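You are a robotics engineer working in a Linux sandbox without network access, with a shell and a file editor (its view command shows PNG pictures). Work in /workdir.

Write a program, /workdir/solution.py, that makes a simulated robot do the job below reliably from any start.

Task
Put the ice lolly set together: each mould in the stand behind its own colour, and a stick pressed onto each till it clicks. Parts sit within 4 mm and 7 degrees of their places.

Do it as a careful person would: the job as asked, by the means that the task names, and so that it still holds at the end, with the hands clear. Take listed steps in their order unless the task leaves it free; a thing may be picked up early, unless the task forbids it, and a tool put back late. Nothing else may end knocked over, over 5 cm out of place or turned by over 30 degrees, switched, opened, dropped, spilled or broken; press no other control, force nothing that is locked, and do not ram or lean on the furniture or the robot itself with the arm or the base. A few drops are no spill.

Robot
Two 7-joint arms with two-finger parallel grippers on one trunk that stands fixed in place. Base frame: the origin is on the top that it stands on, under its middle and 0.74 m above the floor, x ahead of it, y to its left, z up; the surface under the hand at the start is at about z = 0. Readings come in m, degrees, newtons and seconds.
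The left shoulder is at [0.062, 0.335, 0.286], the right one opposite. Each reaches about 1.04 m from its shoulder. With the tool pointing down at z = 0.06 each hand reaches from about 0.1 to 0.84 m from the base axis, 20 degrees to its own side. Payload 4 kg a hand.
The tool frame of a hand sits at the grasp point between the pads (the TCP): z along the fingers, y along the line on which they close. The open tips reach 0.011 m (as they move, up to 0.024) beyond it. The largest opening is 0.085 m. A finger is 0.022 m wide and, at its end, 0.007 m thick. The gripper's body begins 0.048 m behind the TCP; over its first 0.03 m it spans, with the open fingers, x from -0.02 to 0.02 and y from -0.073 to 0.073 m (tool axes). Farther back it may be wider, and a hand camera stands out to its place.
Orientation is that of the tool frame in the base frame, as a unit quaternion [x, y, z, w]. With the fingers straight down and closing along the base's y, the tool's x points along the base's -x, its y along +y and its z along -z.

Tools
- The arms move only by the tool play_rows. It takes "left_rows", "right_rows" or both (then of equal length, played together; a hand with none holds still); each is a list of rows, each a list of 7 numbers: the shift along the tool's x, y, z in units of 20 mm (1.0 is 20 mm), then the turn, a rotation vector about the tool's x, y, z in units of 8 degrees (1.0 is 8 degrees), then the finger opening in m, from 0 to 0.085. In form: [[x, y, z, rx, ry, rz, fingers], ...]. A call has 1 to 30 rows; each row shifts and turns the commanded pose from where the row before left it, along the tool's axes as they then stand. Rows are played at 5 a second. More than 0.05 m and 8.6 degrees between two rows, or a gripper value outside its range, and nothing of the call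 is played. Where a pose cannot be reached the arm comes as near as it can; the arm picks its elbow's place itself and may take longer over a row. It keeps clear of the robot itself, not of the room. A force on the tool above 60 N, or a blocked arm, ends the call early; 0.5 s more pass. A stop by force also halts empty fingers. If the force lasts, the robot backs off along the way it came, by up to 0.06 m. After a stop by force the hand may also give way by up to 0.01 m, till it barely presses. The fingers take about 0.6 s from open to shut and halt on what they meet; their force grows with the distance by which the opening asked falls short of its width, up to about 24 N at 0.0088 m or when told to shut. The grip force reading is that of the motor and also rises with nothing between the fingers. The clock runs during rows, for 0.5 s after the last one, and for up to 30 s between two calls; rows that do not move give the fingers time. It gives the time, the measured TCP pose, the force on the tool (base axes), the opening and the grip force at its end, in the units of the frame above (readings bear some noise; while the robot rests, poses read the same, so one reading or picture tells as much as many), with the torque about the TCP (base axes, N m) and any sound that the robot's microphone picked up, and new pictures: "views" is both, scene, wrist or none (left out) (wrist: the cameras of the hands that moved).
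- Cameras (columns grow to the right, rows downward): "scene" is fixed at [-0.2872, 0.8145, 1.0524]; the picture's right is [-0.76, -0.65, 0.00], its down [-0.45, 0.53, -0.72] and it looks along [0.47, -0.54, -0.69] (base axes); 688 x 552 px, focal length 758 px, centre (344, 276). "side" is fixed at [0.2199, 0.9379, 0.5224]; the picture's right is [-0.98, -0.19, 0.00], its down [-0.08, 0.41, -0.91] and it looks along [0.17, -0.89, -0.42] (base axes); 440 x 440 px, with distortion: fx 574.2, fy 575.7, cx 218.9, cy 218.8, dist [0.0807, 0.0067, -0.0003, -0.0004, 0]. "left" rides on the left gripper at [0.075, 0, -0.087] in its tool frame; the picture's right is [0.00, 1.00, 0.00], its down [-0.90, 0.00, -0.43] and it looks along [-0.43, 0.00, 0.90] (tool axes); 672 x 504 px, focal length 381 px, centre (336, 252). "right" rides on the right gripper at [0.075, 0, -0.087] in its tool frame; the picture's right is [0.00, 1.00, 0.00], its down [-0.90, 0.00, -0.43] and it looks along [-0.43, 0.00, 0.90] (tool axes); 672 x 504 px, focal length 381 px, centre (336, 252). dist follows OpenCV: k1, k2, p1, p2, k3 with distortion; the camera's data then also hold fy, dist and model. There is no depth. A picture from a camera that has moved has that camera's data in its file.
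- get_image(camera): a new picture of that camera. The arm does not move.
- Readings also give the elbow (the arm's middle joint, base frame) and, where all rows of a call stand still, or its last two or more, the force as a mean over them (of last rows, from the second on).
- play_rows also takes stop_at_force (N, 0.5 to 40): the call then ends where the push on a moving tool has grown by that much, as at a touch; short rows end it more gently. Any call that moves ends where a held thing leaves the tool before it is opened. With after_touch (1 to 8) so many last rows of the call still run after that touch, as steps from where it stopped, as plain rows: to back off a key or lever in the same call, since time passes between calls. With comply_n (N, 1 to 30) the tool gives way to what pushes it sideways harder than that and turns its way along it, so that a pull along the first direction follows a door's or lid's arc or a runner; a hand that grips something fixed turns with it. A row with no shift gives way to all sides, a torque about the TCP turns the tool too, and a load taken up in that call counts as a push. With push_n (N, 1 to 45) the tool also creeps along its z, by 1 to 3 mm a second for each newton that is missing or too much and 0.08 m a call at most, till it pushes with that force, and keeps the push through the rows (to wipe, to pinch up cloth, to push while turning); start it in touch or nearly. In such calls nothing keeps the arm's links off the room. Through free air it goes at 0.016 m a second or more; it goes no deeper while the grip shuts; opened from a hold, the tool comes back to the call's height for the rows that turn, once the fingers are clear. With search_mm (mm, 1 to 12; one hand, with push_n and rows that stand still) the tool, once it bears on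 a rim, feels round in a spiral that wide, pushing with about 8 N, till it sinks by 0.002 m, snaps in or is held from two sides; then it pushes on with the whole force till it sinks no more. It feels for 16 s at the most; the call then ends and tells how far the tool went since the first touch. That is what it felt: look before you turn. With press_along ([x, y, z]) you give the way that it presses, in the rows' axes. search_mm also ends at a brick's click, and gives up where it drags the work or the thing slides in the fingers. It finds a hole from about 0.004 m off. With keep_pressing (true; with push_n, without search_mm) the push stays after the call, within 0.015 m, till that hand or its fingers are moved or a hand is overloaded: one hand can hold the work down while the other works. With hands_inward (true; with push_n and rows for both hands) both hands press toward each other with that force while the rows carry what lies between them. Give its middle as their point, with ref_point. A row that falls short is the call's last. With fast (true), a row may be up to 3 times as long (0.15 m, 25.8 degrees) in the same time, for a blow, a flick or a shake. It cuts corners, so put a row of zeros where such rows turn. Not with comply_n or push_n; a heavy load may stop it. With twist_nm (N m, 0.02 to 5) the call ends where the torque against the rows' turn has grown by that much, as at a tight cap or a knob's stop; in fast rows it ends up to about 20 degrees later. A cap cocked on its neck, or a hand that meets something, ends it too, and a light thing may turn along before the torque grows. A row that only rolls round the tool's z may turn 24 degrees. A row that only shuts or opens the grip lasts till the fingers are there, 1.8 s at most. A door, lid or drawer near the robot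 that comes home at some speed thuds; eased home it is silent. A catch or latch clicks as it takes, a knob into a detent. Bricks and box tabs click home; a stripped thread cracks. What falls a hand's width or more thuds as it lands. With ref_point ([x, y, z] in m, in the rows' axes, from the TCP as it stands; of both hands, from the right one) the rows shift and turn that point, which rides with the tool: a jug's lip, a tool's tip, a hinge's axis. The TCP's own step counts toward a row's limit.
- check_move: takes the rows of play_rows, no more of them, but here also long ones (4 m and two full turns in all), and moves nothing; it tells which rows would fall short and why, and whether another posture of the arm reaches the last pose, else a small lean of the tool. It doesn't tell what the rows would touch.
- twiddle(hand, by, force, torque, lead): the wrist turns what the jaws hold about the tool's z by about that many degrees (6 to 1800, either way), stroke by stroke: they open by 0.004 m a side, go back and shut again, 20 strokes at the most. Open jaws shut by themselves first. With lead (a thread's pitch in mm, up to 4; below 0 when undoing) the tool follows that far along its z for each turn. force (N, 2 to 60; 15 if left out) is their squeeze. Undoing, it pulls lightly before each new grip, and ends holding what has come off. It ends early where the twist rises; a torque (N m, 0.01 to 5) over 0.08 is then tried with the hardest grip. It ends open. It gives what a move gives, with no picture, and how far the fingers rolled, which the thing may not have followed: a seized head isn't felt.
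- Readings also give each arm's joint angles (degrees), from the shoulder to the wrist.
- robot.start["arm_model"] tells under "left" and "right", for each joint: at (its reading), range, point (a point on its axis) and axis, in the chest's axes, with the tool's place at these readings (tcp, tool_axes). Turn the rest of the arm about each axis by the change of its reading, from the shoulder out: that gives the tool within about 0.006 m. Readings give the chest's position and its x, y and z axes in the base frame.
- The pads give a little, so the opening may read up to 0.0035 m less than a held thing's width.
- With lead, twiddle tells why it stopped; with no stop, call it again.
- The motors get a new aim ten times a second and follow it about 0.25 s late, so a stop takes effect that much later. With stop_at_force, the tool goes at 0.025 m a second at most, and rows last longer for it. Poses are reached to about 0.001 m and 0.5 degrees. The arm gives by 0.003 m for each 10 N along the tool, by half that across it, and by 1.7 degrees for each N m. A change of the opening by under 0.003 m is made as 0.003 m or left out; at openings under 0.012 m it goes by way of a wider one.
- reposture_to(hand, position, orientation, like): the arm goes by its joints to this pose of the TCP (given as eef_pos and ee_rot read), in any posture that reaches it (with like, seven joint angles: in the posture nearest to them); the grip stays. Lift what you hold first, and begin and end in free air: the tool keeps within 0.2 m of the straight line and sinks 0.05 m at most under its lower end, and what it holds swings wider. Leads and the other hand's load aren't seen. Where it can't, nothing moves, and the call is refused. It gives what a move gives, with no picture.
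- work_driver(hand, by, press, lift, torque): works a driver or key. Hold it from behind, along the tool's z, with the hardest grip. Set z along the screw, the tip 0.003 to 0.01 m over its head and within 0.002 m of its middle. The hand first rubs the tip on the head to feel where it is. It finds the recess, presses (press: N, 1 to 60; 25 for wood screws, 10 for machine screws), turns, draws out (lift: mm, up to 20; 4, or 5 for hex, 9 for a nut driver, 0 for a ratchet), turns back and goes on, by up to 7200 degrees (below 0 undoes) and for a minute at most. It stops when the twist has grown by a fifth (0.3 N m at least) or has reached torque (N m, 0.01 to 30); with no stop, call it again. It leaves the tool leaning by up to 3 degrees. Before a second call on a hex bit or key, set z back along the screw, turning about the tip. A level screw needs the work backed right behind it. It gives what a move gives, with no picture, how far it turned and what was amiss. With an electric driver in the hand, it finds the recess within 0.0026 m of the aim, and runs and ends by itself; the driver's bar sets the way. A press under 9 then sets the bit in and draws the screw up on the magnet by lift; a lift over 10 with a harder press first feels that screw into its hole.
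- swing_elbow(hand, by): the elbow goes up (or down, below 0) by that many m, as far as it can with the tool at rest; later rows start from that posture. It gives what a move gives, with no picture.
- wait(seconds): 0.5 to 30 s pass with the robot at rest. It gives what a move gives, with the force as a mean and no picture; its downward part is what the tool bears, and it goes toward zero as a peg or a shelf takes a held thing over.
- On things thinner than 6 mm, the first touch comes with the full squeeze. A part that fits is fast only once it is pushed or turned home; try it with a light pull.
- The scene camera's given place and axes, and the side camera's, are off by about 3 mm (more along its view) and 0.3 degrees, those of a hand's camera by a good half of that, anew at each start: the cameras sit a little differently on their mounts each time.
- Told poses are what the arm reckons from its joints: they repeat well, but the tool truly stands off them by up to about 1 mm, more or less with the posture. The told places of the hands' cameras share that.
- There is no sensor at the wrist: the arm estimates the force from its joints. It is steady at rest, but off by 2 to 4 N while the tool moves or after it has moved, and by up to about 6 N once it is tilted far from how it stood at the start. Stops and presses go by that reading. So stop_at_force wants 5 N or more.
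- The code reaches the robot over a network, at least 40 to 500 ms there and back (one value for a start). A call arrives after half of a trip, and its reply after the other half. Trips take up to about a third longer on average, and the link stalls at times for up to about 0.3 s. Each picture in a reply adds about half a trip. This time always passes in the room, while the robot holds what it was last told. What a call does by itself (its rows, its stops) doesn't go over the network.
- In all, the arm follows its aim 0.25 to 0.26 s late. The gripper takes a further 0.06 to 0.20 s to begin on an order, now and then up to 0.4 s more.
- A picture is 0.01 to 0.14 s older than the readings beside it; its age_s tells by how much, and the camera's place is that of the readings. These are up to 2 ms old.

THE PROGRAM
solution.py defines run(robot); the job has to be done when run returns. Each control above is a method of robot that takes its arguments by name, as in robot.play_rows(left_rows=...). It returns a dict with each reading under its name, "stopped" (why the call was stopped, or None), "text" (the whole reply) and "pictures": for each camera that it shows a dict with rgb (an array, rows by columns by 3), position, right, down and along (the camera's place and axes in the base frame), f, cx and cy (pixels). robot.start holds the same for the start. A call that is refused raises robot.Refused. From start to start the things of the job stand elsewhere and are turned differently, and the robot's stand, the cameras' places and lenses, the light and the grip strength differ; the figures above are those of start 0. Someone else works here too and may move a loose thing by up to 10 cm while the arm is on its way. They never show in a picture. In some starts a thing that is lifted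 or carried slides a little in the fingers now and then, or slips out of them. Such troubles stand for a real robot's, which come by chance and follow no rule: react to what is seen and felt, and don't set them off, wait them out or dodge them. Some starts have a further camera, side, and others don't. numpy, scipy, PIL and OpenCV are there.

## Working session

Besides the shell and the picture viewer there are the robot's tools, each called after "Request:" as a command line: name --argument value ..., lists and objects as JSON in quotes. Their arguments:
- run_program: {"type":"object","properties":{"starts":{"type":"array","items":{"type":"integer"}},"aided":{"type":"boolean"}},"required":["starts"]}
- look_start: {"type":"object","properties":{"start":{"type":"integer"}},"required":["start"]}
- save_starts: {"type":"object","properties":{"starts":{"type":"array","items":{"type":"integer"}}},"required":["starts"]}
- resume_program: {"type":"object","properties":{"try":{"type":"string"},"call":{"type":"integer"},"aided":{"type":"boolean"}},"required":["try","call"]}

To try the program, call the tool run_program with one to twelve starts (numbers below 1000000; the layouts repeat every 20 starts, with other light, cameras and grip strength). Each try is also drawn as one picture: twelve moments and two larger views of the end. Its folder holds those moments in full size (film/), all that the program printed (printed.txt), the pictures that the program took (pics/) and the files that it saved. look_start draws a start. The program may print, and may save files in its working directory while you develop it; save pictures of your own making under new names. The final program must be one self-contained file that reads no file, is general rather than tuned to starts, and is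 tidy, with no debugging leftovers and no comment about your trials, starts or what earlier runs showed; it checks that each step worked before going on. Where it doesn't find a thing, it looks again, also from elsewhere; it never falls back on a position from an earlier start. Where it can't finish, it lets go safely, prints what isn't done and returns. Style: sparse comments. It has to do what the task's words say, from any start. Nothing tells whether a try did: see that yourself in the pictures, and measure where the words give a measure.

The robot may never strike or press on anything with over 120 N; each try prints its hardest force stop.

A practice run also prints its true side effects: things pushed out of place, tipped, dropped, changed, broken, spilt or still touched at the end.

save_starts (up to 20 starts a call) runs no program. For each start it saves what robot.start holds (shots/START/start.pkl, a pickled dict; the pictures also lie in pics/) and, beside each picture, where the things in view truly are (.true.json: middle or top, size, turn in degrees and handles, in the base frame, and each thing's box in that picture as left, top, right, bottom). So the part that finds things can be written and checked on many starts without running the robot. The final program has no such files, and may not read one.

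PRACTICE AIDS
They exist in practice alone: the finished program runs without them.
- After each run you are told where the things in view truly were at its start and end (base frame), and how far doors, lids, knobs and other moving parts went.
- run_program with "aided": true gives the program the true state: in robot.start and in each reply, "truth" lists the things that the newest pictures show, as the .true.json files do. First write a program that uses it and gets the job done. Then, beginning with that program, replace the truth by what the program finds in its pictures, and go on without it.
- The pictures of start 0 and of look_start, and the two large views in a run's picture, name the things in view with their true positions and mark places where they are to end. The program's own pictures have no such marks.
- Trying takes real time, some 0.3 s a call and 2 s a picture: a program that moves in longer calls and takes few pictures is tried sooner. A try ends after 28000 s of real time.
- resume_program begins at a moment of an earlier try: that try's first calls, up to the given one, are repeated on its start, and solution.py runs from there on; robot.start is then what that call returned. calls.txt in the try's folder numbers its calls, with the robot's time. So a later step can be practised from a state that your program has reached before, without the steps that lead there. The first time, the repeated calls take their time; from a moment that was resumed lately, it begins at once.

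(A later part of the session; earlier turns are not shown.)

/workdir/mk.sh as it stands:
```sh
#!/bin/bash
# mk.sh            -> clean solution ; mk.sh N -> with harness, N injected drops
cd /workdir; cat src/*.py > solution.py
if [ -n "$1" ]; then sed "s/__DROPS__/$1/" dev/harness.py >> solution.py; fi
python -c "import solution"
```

Request:
run_program --starts '[1000,1001,1002,1003,1004,1005,1006,1007,1008,1009]' --aided false

```text
start 1000: the program ran to its end; ended at 1397 s after 495 calls; force stops 0; side effects: none; picture: runs/024_start1000/film.png
truly, at the start (base frame, m): lolly stand middle [0.332, 0.122, 0.031], turned 53.0 degrees; red lolly mould middle [0.395, 0.41, 0.052], turned -90.0 degrees; yellow lolly mould middle [0.271, 0.31, 0.052], turned -19.0 degrees; green lolly mould middle [0.26, 0.393, 0.052], turned 168.0 degrees; purple lolly mould middle [0.4, 0.31, 0.052], turned -90.0 degrees; lolly stick middle [0.27, -0.16, 0.063], turned 0.0 degrees; lolly stick middle [0.317, -0.16, 0.063], turned 0.0 degrees; lolly stick middle [0.363, -0.16, 0.063], turned 0.0 degrees; lolly stick middle [0.41, -0.16, 0.063], turned 0.0 degrees; stick rest middle [0.34, -0.16, 0.039], turned -90.0 degrees; teal prep board middle [0.34, 0.1, 0.004], turned -90.0 degrees; lolly set leaflet middle [0.601, 0.285, 0.133], turned -91.0 degrees
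truly, at the end (base frame, m): lolly stand middle [0.33, 0.122, 0.031], turned 53.0 degrees; red lolly mould middle [0.281, 0.057, 0.057], turned -127.0 degrees; yellow lolly mould middle [0.314, 0.101, 0.057], turned -127.0 degrees; green lolly mould middle [0.347, 0.144, 0.057], turned 53.0 degrees; purple lolly mould middle [0.38, 0.187, 0.057], turned -127.0 degrees; lolly stick middle [0.347, 0.144, 0.092], turned 53.0 degrees; lolly stick middle [0.281, 0.057, 0.092], turned 52.0 degrees; lolly stick middle [0.314, 0.101, 0.092], turned 53.0 degrees; lolly stick middle [0.38, 0.187, 0.092], turned 53.0 degrees; lolly set leaflet middle [0.601, 0.285, 0.133], turned -91.0 degrees; stick rest middle [0.341, -0.16, 0.039], turned -90.0 degrees
Looking again: the part is not seen in its place.
Looking again: the part is not seen in its place.
Looking again: the part is not seen in its place.
Looking again: the part is not seen in its place.
Looking again: the part is not seen in its place.
Looking again: the part is not seen in its place.
Looking again: the part is not seen in its place.
Looking again: the part is not seen in its place.
Looking again: the part is not seen in its place.
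Looking again: the part is not seen in its place.
Looking again: the part is not seen in its place.
Looking again: the part is not seen in its place.
Looking again: the part is not seen in its place.
Looking again: the part is not seen in its place.
Looking again: the part is not seen in its place.
Looking again: the part is not seen in its place.
Looking again: the part is not seen in its place.
The set is put together.

start 1001: the program ran to its end; ended at 302 s after 144 calls; force stops 0; side effects: none; picture: runs/024_start1001/film.png
truly, at the start (base frame, m): lolly stand middle [0.317, 0.025, 0.031], turned -82.0 degrees; red lolly mould middle [0.386, 0.301, 0.052], turned 161.0 degrees; yellow lolly mould middle [0.26, 0.205, 0.052], turned -90.0 degrees; green lolly mould middle [0.255, 0.305, 0.052], turned -90.0 degrees; purple lolly mould middle [0.375, 0.215, 0.052], turned -90.0 degrees; lolly stick middle [0.244, -0.255, 0.063], turned 0.0 degrees; lolly stick middle [0.291, -0.255, 0.063], turned 0.0 degrees; lolly stick middle [0.338, -0.255, 0.063], turned 0.0 degrees; lolly stick middle [0.384, -0.255, 0.063], turned 0.0 degrees; lolly set leaflet middle [0.593, 0.208, 0.133], turned -90.0 degrees; teal prep board middle [0.315, 0.005, 0.004], turned -90.0 degrees; stick rest middle [0.314, -0.255, 0.039], turned -90.0 degrees
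truly, at the end (base frame, m): lolly stand middle [0.317, 0.025, 0.031], turned -82.0 degrees; red lolly mould middle [0.305, 0.106, 0.057], turned 98.0 degrees; yellow lolly mould middle [0.313, 0.052, 0.057], turned -82.0 degrees; green lolly mould middle [0.321, -0.001, 0.057], turned -82.0 degrees; purple lolly mould middle [0.329, -0.055, 0.057], turned -81.0 degrees; lolly stick middle [0.329, -0.055, 0.092], turned -81.0 degrees; lolly stick middle [0.313, 0.052, 0.092], turned -82.0 degrees; lolly stick middle [0.305, 0.106, 0.092], turned -82.0 degrees; lolly stick middle [0.321, -0.001, 0.092], turned -81.0 degrees; stick rest middle [0.317, -0.255, 0.039], turned -90.0 degrees; lolly set leaflet middle [0.593, 0.208, 0.133], turned -90.0 degrees
The set is put together.

start 1002: the program ran to its end; ended at 403 s after 177 calls; force stops 0; side effects: none; picture: runs/024_start1002/film.png
truly, at the start (base frame, m): lolly stand middle [0.305, 0.083, 0.031], turned 17.0 degrees; red lolly mould middle [0.345, 0.36, 0.052], turned -90.0 degrees; yellow lolly mould middle [0.253, 0.243, 0.052], turned -24.0 degrees; green lolly mould middle [0.23, 0.35, 0.052], turned -90.0 degrees; purple lolly mould middle [0.35, 0.26, 0.052], turned -90.0 degrees; lolly stick middle [0.22, -0.21, 0.063], turned 0.0 degrees; lolly stick middle [0.267, -0.21, 0.063], turned 0.0 degrees; lolly stick middle [0.313, -0.21, 0.063], turned 0.0 degrees; lolly stick middle [0.36, -0.21, 0.063], turned 0.0 degrees; lolly set leaflet middle [0.538, 0.25, 0.133], turned -90.0 degrees; stick rest middle [0.29, -0.21, 0.039], turned -90.0 degrees; teal prep board middle [0.29, 0.05, 0.004], turned -90.0 degrees
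truly, at the end (base frame, m): lolly stand middle [0.304, 0.083, 0.031], turned 18.0 degrees; red lolly mould middle [0.227, 0.059, 0.057], turned -162.0 degrees; yellow lolly mould middle [0.279, 0.075, 0.057], turned 18.0 degrees; green lolly mould middle [0.33, 0.092, 0.057], turned -162.0 degrees; purple lolly mould middle [0.382, 0.108, 0.057], turned -162.0 degrees; lolly stick middle [0.382, 0.108, 0.092], turned 17.0 degrees; lolly stick middle [0.279, 0.075, 0.092], turned 17.0 degrees; lolly stick middle [0.227, 0.059, 0.092], turned 18.0 degrees; lolly stick middle [0.33, 0.092, 0.092], turned 18.0 degrees; lolly set leaflet middle [0.538, 0.25, 0.133], turned -90.0 degrees; stick rest middle [0.29, -0.21, 0.039], turned -90.0 degrees
Looking again: the stand is not where it was.
Looking again: the stand is not where it was.
The set is put together.

start 1003: the program ran to its end; ended at 337 s after 150 calls; force stops 0; side effects: none; picture: runs/024_start1003/film.png
truly, at the start (base frame, m): lolly stand middle [0.348, 0.036, 0.031], turned 108.0 degrees; red lolly mould middle [0.391, 0.31, 0.052], turned -91.0 degrees; yellow lolly mould middle [0.299, 0.234, 0.052], turned -173.0 degrees; green lolly mould middle [0.276, 0.301, 0.052], turned -91.0 degrees; purple lolly mould middle [0.395, 0.21, 0.052], turned -91.0 degrees; lolly stick middle [0.261, -0.259, 0.063], turned -1.0 degrees; lolly stick middle [0.307, -0.259, 0.063], turned -1.0 degrees; lolly stick middle [0.354, -0.26, 0.063], turned -1.0 degrees; lolly stick middle [0.401, -0.26, 0.063], turned -1.0 degrees; lolly set leaflet middle [0.595, 0.205, 0.133], turned -91.0 degrees; stick rest middle [0.331, -0.26, 0.039], turned -91.0 degrees; teal prep board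 middle [0.333, 0.0, 0.004], turned -91.0 degrees
truly, at the end (base frame, m): lolly stand middle [0.347, 0.036, 0.031], turned 108.0 degrees; red lolly mould middle [0.373, -0.042, 0.057], turned -72.0 degrees; yellow lolly mould middle [0.356, 0.01, 0.057], turned -72.0 degrees; green lolly mould middle [0.339, 0.062, 0.057], turned -72.0 degrees; purple lolly mould middle [0.322, 0.112, 0.057], turned -72.0 degrees; lolly stick middle [0.322, 0.112, 0.092], turned 108.0 degrees; lolly stick middle [0.356, 0.01, 0.092], turned -72.0 degrees; lolly stick middle [0.373, -0.042, 0.092], turned -72.0 degrees; lolly stick middle [0.339, 0.062, 0.092], turned -72.0 degrees; stick rest middle [0.33, -0.26, 0.039], turned -91.0 degrees; lolly set leaflet middle [0.595, 0.205, 0.133], turned -91.0 degrees
The set is put together.

start 1004: the program ran to its end; ended at 338 s after 154 calls; force stops 0; side effects: none; picture: runs/024_start1004/film.png
truly, at the start (base frame, m): lolly stand middle [0.29, 0.05, 0.031], turned -90.0 degrees; red lolly mould middle [0.34, 0.373, 0.052], turned -78.0 degrees; yellow lolly mould middle [0.254, 0.249, 0.052], turned -111.0 degrees; green lolly mould middle [0.23, 0.35, 0.052], turned -90.0 degrees; purple lolly mould middle [0.35, 0.26, 0.052], turned -90.0 degrees; lolly stick middle [0.22, -0.21, 0.063], turned 0.0 degrees; lolly stick middle [0.267, -0.21, 0.063], turned 0.0 degrees; lolly stick middle [0.313, -0.21, 0.063], turned 0.0 degrees; lolly stick middle [0.36, -0.21, 0.063], turned 0.0 degrees; lolly set leaflet middle [0.552, 0.271, 0.133], turned -88.0 degrees; stick rest middle [0.29, -0.21, 0.039], turned -90.0 degrees; teal prep board middle [0.29, 0.05, 0.004], turned -90.0 degrees
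truly, at the end (base frame, m): lolly stand middle [0.29, 0.05, 0.031], turned -90.0 degrees; red lolly mould middle [0.29, 0.131, 0.057], turned -90.0 degrees; yellow lolly mould middle [0.29, 0.078, 0.057], turned -90.0 degrees; green lolly mould middle [0.29, 0.024, 0.057], turned -90.0 degrees; purple lolly mould middle [0.29, -0.031, 0.057], turned -90.0 degrees; lolly stick middle [0.29, -0.031, 0.092], turned 90.0 degrees; lolly stick middle [0.29, 0.078, 0.092], turned -91.0 degrees; lolly stick middle [0.29, 0.131, 0.092], turned -90.0 degrees; lolly stick middle [0.29, 0.024, 0.092], turned -91.0 degrees; lolly set leaflet middle [0.552, 0.271, 0.133], turned -88.0 degrees; stick rest middle [0.289, -0.21, 0.039], turned -90.0 degrees
The set is put together.

start 1005: the program ran to its end; ended at 301 s after 146 calls; force stops 0; side effects: none; picture: runs/024_start1005/film.png
truly, at the start (base frame, m): lolly stand middle [0.282, 0.147, 0.031], turned 2.0 degrees; red lolly mould middle [0.345, 0.41, 0.052], turned -90.0 degrees; yellow lolly mould middle [0.244, 0.334, 0.052], turned -123.0 degrees; green lolly mould middle [0.23, 0.4, 0.052], turned -90.0 degrees; purple lolly mould middle [0.35, 0.31, 0.052], turned -90.0 degrees; lolly stick middle [0.22, -0.16, 0.063], turned 0.0 degrees; lolly stick middle [0.267, -0.16, 0.063], turned 0.0 degrees; lolly stick middle [0.313, -0.16, 0.063], turned 0.0 degrees; lolly stick middle [0.36, -0.16, 0.063], turned 0.0 degrees; lolly set leaflet middle [0.554, 0.278, 0.133], turned -91.0 degrees; stick rest middle [0.29, -0.16, 0.039], turned -90.0 degrees; teal prep board middle [0.29, 0.1, 0.004], turned -90.0 degrees
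truly, at the end (base frame, m): lolly stand middle [0.283, 0.147, 0.031], turned 2.0 degrees; red lolly mould middle [0.201, 0.145, 0.057], turned -178.0 degrees; yellow lolly mould middle [0.256, 0.147, 0.057], turned -178.0 degrees; green lolly mould middle [0.31, 0.148, 0.057], turned -178.0 degrees; purple lolly mould middle [0.364, 0.15, 0.057], turned -178.0 degrees; lolly stick middle [0.31, 0.148, 0.092], turned 2.0 degrees; lolly stick middle [0.201, 0.145, 0.092], turned 2.0 degrees; lolly stick middle [0.256, 0.147, 0.092], turned 2.0 degrees; lolly stick middle [0.364, 0.15, 0.092], turned 2.0 degrees; lolly set leaflet middle [0.554, 0.278, 0.133], turned -91.0 degrees; stick rest middle [0.289, -0.16, 0.039], turned -90.0 degrees
The set is put together.

start 1006: the program ran to its end; ended at 1172 s after 437 calls; force stops 0; side effects: none; picture: runs/024_start1006/film.png
truly, at the start (base frame, m): lolly stand middle [0.314, 0.044, 0.031], turned -5.0 degrees; red lolly mould middle [0.362, 0.312, 0.052], turned -88.0 degrees; yellow lolly mould middle [0.256, 0.198, 0.052], turned -88.0 degrees; green lolly mould middle [0.247, 0.298, 0.052], turned -88.0 degrees; purple lolly mould middle [0.356, 0.209, 0.052], turned -111.0 degrees; lolly stick middle [0.259, -0.262, 0.063], turned 2.0 degrees; lolly stick middle [0.305, -0.26, 0.063], turned 2.0 degrees; lolly stick middle [0.352, -0.258, 0.063], turned 2.0 degrees; lolly stick middle [0.399, -0.257, 0.063], turned 2.0 degrees; lolly set leaflet middle [0.595, 0.123, 0.133], turned -88.0 degrees; stick rest middle [0.329, -0.259, 0.039], turned -88.0 degrees; teal prep board middle [0.319, 0.001, 0.004], turned -88.0 degrees
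truly, at the end (base frame, m): lolly stand middle [0.316, 0.044, 0.031], turned -4.0 degrees; red lolly mould middle [0.236, 0.05, 0.057], turned 176.0 degrees; yellow lolly mould middle [0.29, 0.046, 0.057], turned -4.0 degrees; green lolly mould middle [0.343, 0.043, 0.057], turned -4.0 degrees; purple lolly mould middle [0.398, 0.039, 0.057], turned 176.0 degrees; lolly stick middle [0.343, 0.043, 0.092], turned -4.0 degrees; lolly stick middle [0.236, 0.05, 0.092], turned -4.0 degrees; lolly stick middle [0.29, 0.046, 0.092], turned -4.0 degrees; lolly stick middle [0.398, 0.039, 0.092], turned -4.0 degrees; stick rest middle [0.329, -0.259, 0.039], turned -88.0 degrees
Looking again: a part slipped out of the fingers.
Looking again: a part slipped out of the fingers.
Looking again: a part slipped out of the fingers.
Looking again: the part is not seen in its place.
Looking again: the part is not seen in its place.
Looking again: a thing is not where it was.
Looking again: a thing is not where it was.
Looking again: the part had to be put down.
Looking again: a part slipped out of the fingers.
Looking again: the part had to be put down.
The set is put together.

start 1007: the program ran to its end; ended at 546 s after 216 calls; force stops 0; side effects: none; picture: runs/024_start1007/film.png
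truly, at the start (base frame, m): lolly stand middle [0.323, 0.004, 0.031], turned -88.0 degrees; red lolly mould middle [0.369, 0.316, 0.052], turned -88.0 degrees; yellow lolly mould middle [0.262, 0.203, 0.052], turned -88.0 degrees; green lolly mould middle [0.254, 0.303, 0.052], turned -88.0 degrees; purple lolly mould middle [0.377, 0.216, 0.052], turned -88.0 degrees; lolly stick middle [0.26, -0.257, 0.063], turned 2.0 degrees; lolly stick middle [0.307, -0.256, 0.063], turned 2.0 degrees; lolly stick middle [0.354, -0.255, 0.063], turned 2.0 degrees; lolly stick middle [0.4, -0.253, 0.063], turned 2.0 degrees; lolly set leaflet middle [0.593, 0.131, 0.133], turned -90.0 degrees; stick rest middle [0.33, -0.255, 0.039], turned -88.0 degrees; teal prep board middle [0.323, 0.004, 0.004], turned -88.0 degrees
truly, at the end (base frame, m): lolly stand middle [0.323, 0.005, 0.031], turned -88.0 degrees; red lolly mould middle [0.321, 0.086, 0.057], turned -88.0 degrees; yellow lolly mould middle [0.323, 0.032, 0.057], turned -89.0 degrees; green lolly mould middle [0.323, -0.023, 0.057], turned -88.0 degrees; purple lolly mould middle [0.326, -0.077, 0.057], turned -88.0 degrees; lolly stick middle [0.326, -0.077, 0.092], turned 92.0 degrees; lolly stick middle [0.321, 0.086, 0.092], turned -89.0 degrees; lolly stick middle [0.323, 0.032, 0.092], turned -89.0 degrees; lolly stick middle [0.323, -0.023, 0.092], turned -89.0 degrees; stick rest middle [0.33, -0.255, 0.039], turned -88.0 degrees
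Looking again: a part slipped out of the fingers.
Looking again: a part slipped out of the fingers.
The set is put together.

start 1008: the program ran to its end; ended at 351 s after 157 calls; force stops 0; side effects: none; picture: runs/024_start1008/film.png
truly, at the start (base frame, m): lolly stand middle [0.335, 0.076, 0.031], turned -175.0 degrees; red lolly mould middle [0.395, 0.36, 0.052], turned -90.0 degrees; yellow lolly mould middle [0.285, 0.25, 0.052], turned -90.0 degrees; green lolly mould middle [0.299, 0.343, 0.052], turned 129.0 degrees; purple lolly mould middle [0.381, 0.277, 0.052], turned 34.0 degrees; lolly stick middle [0.27, -0.21, 0.063], turned 0.0 degrees; lolly stick middle [0.317, -0.21, 0.063], turned 0.0 degrees; lolly stick middle [0.363, -0.21, 0.063], turned 0.0 degrees; lolly stick middle [0.41, -0.21, 0.063], turned 0.0 degrees; stick rest middle [0.34, -0.21, 0.039], turned -90.0 degrees; lolly set leaflet middle [0.598, 0.264, 0.133], turned -89.0 degrees; teal prep board middle [0.34, 0.05, 0.004], turned -90.0 degrees
truly, at the end (base frame, m): lolly stand middle [0.336, 0.076, 0.031], turned -175.0 degrees; red lolly mould middle [0.418, 0.083, 0.057], turned -176.0 degrees; yellow lolly mould middle [0.364, 0.078, 0.057], turned -176.0 degrees; green lolly mould middle [0.31, 0.074, 0.057], turned 4.0 degrees; purple lolly mould middle [0.256, 0.07, 0.057], turned 4.0 degrees; lolly stick middle [0.31, 0.074, 0.092], turned 5.0 degrees; lolly stick middle [0.418, 0.083, 0.092], turned 5.0 degrees; lolly stick middle [0.364, 0.078, 0.092], turned 5.0 degrees; lolly stick middle [0.256, 0.07, 0.092], turned 5.0 degrees; stick rest middle [0.338, -0.21, 0.039], turned -90.0 degrees; lolly set leaflet middle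 [0.598, 0.264, 0.133], turned -89.0 degrees
Looking again: a thing is not where it was.
The set is put together.

start 1009: the program ran to its end; ended at 330 s after 146 calls; force stops 0; side effects: none; picture: runs/024_start1009/film.png
truly, at the start (base frame, m): lolly stand middle [0.328, 0.022, 0.031], turned 75.0 degrees; red lolly mould middle [0.395, 0.31, 0.052], turned -90.0 degrees; yellow lolly mould middle [0.268, 0.218, 0.052], turned -41.0 degrees; green lolly mould middle [0.283, 0.31, 0.052], turned 147.0 degrees; purple lolly mould middle [0.4, 0.21, 0.052], turned -90.0 degrees; lolly stick middle [0.27, -0.26, 0.063], turned 0.0 degrees; lolly stick middle [0.317, -0.26, 0.063], turned 0.0 degrees; lolly stick middle [0.363, -0.26, 0.063], turned 0.0 degrees; lolly stick middle [0.41, -0.26, 0.063], turned 0.0 degrees; lolly set leaflet middle [0.595, 0.217, 0.133], turned -88.0 degrees; stick rest middle [0.34, -0.26, 0.039], turned -90.0 degrees; teal prep board middle [0.34, 0.0, 0.004], turned -90.0 degrees
truly, at the end (base frame, m): lolly stand middle [0.328, 0.022, 0.031], turned 75.0 degrees; red lolly mould middle [0.307, -0.056, 0.057], turned -105.0 degrees; yellow lolly mould middle [0.322, -0.003, 0.057], turned -105.0 degrees; green lolly mould middle [0.334, 0.049, 0.057], turned 75.0 degrees; purple lolly mould middle [0.349, 0.101, 0.057], turned -105.0 degrees; lolly stick middle [0.334, 0.049, 0.092], turned -105.0 degrees; lolly stick middle [0.307, -0.056, 0.092], turned -104.0 degrees; lolly stick middle [0.322, -0.003, 0.092], turned -105.0 degrees; lolly stick middle [0.349, 0.101, 0.092], turned -105.0 degrees; stick rest middle [0.341, -0.26, 0.039], turned -90.0 degrees; lolly set leaflet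 middle [0.595, 0.217, 0.133], turned -88.0 degrees
The set is put together.
```

```bash
cd /workdir
ls runs/024_start1000 runs/024_start1000/pics | head -30; ls runs/024_start1000/pics | wc -l; head -5 runs/024_start1000/calls.txt; cat runs/024_start1000/printed.txt | head -5
```

```text
runs/024_start1000:
calls.txt
film
film.png
pics
printed.txt
solution.py

runs/024_start1000/pics:
000_left.json
000_left.png
000_right.json
000_right.png
000_scene.json
000_scene.png
000_side.json
000_side.png
003_left.json
003_left.png
006_right.json
006_right.png
008_left.json
008_left.png
012_right.json
012_right.png
015_right.json
015_right.png
017_right.json
017_right.png
020_right.json
274
1 6.1 s play_rows
2 6.2 s get_image
3 12.9 s play_rows
4 13.0 s get_image
5 16.3 s play_rows
Looking again: the part is not seen in its place.
Looking again: the part is not seen in its place.
Looking again: the part is not seen in its place.
Looking again: the part is not seen in its place.
Looking again: the part is not seen in its place.
```

View /workdir/runs/024_start1000/film.png

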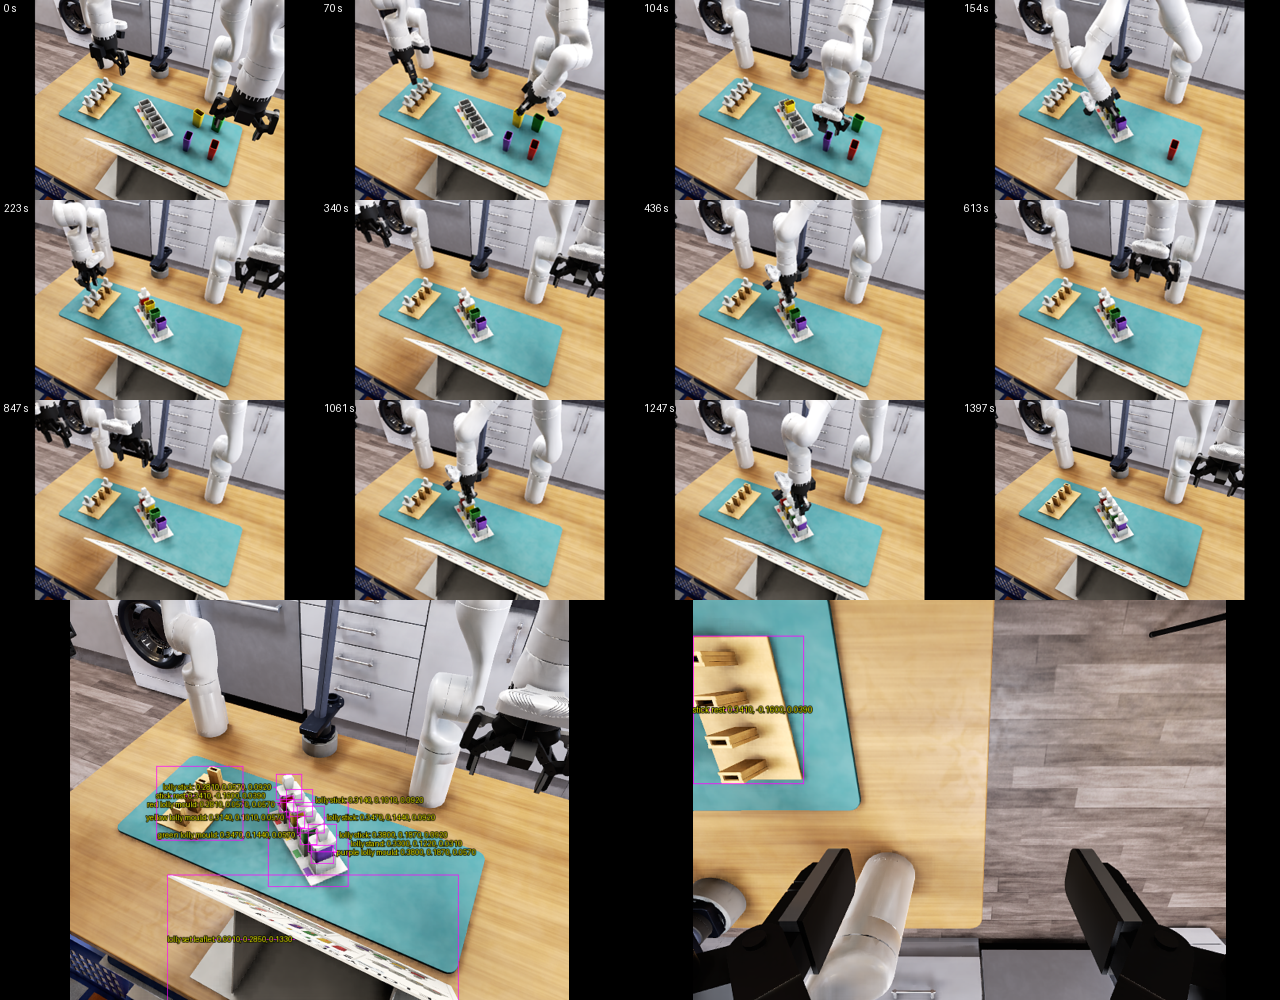

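```bash
cd /workdir && ./mk.sh 0
```

```text
(no output)
```

Request:
run_program --starts '[1000,1002,1006]' --aided true

```text
start 1000: the program ran to its end; ended at 2194 s after 625 calls; force stops 0; side effects: none; picture: runs/025_start1000/film.png
truly, at the start (base frame, m): lolly stand middle [0.332, 0.122, 0.031], turned 53.0 degrees; red lolly mould middle [0.395, 0.41, 0.052], turned -90.0 degrees; yellow lolly mould middle [0.271, 0.31, 0.052], turned -19.0 degrees; green lolly mould middle [0.26, 0.393, 0.052], turned 168.0 degrees; purple lolly mould middle [0.4, 0.31, 0.052], turned -90.0 degrees; lolly stick middle [0.27, -0.16, 0.063], turned 0.0 degrees; lolly stick middle [0.317, -0.16, 0.063], turned 0.0 degrees; lolly stick middle [0.363, -0.16, 0.063], turned 0.0 degrees; lolly stick middle [0.41, -0.16, 0.063], turned 0.0 degrees; stick rest middle [0.34, -0.16, 0.039], turned -90.0 degrees; teal prep board middle [0.34, 0.1, 0.004], turned -90.0 degrees; lolly set leaflet middle [0.601, 0.285, 0.133], turned -91.0 degrees
truly, at the end (base frame, m): lolly stand middle [0.332, 0.121, 0.031], turned 53.0 degrees; red lolly mould middle [0.284, 0.057, 0.057], turned 53.0 degrees; yellow lolly mould middle [0.316, 0.099, 0.057], turned -128.0 degrees; green lolly mould middle [0.349, 0.143, 0.057], turned 53.0 degrees; purple lolly mould middle [0.381, 0.186, 0.057], turned 52.0 degrees; lolly stick middle [0.284, 0.057, 0.092], turned 52.0 degrees; lolly stick middle [0.316, 0.099, 0.092], turned 52.0 degrees; lolly stick middle [0.349, 0.143, 0.092], turned 53.0 degrees; lolly stick middle [0.389, 0.464, 0.036], turned -149.0 degrees; lolly set leaflet middle [0.647, 0.303, 0.133], turned -97.0 degrees; stick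 rest middle [0.341, -0.16, 0.039], turned -90.0 degrees
Looking again: the part is not seen in its place.
Looking again: a thing is not where it was.
Looking again: a thing is not where it was.
Looking again: a thing is not where it was.
Looking again: the part had to be put down.
Looking again: the part is not seen in its place.
Looking again: a thing is not where it was.
Looking again: a thing is not where it was.
Looking again: a thing is not where it was.
Looking again: the stand is not where it was.
Looking again: the part is not seen in its place.
Looking again: a thing is not where it was.
Looking again: the part had to be put down.
Not done: no stick is pressed onto the purple mould.

start 1002: the program ran to its end; ended at 361 s after 162 calls; force stops 0; side effects: none; picture: runs/025_start1002/film.png
truly, at the start (base frame, m): lolly stand middle [0.305, 0.083, 0.031], turned 17.0 degrees; red lolly mould middle [0.345, 0.36, 0.052], turned -90.0 degrees; yellow lolly mould middle [0.253, 0.243, 0.052], turned -24.0 degrees; green lolly mould middle [0.23, 0.35, 0.052], turned -90.0 degrees; purple lolly mould middle [0.35, 0.26, 0.052], turned -90.0 degrees; lolly stick middle [0.22, -0.21, 0.063], turned 0.0 degrees; lolly stick middle [0.267, -0.21, 0.063], turned 0.0 degrees; lolly stick middle [0.313, -0.21, 0.063], turned 0.0 degrees; lolly stick middle [0.36, -0.21, 0.063], turned 0.0 degrees; lolly set leaflet middle [0.538, 0.25, 0.133], turned -90.0 degrees; stick rest middle [0.29, -0.21, 0.039], turned -90.0 degrees; teal prep board middle [0.29, 0.05, 0.004], turned -90.0 degrees
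truly, at the end (base frame, m): lolly stand middle [0.304, 0.084, 0.031], turned 18.0 degrees; red lolly mould middle [0.227, 0.06, 0.057], turned -162.0 degrees; yellow lolly mould middle [0.278, 0.076, 0.057], turned 18.0 degrees; green lolly mould middle [0.33, 0.093, 0.057], turned -162.0 degrees; purple lolly mould middle [0.382, 0.108, 0.057], turned -162.0 degrees; lolly stick middle [0.382, 0.108, 0.092], turned 17.0 degrees; lolly stick middle [0.278, 0.076, 0.092], turned 18.0 degrees; lolly stick middle [0.227, 0.06, 0.092], turned 17.0 degrees; lolly stick middle [0.33, 0.093, 0.092], turned 18.0 degrees; lolly set leaflet middle [0.538, 0.25, 0.133], turned -90.0 degrees; stick rest middle [0.289, -0.21, 0.039], turned -90.0 degrees
Looking again: the stand is not where it was.
The set is put together.

start 1006: the program ran to its end; ended at 312 s after 146 calls; force stops 0; side effects: none; picture: runs/025_start1006/film.png
truly, at the start (base frame, m): lolly stand middle [0.314, 0.044, 0.031], turned -5.0 degrees; red lolly mould middle [0.362, 0.312, 0.052], turned -88.0 degrees; yellow lolly mould middle [0.256, 0.198, 0.052], turned -88.0 degrees; green lolly mould middle [0.247, 0.298, 0.052], turned -88.0 degrees; purple lolly mould middle [0.356, 0.209, 0.052], turned -111.0 degrees; lolly stick middle [0.259, -0.262, 0.063], turned 2.0 degrees; lolly stick middle [0.305, -0.26, 0.063], turned 2.0 degrees; lolly stick middle [0.352, -0.258, 0.063], turned 2.0 degrees; lolly stick middle [0.399, -0.257, 0.063], turned 2.0 degrees; lolly set leaflet middle [0.595, 0.123, 0.133], turned -88.0 degrees; stick rest middle [0.329, -0.259, 0.039], turned -88.0 degrees; teal prep board middle [0.319, 0.001, 0.004], turned -88.0 degrees
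truly, at the end (base frame, m): lolly stand middle [0.314, 0.045, 0.031], turned -5.0 degrees; red lolly mould middle [0.234, 0.052, 0.057], turned 175.0 degrees; yellow lolly mould middle [0.287, 0.048, 0.057], turned 175.0 degrees; green lolly mould middle [0.341, 0.044, 0.057], turned 175.0 degrees; purple lolly mould middle [0.395, 0.039, 0.057], turned 175.0 degrees; lolly stick middle [0.341, 0.044, 0.092], turned -5.0 degrees; lolly stick middle [0.234, 0.052, 0.092], turned -5.0 degrees; lolly stick middle [0.287, 0.048, 0.092], turned -4.0 degrees; lolly stick middle [0.395, 0.039, 0.092], turned -5.0 degrees; stick rest middle [0.328, -0.259, 0.039], turned -88.0 degrees
The set is put together.
```

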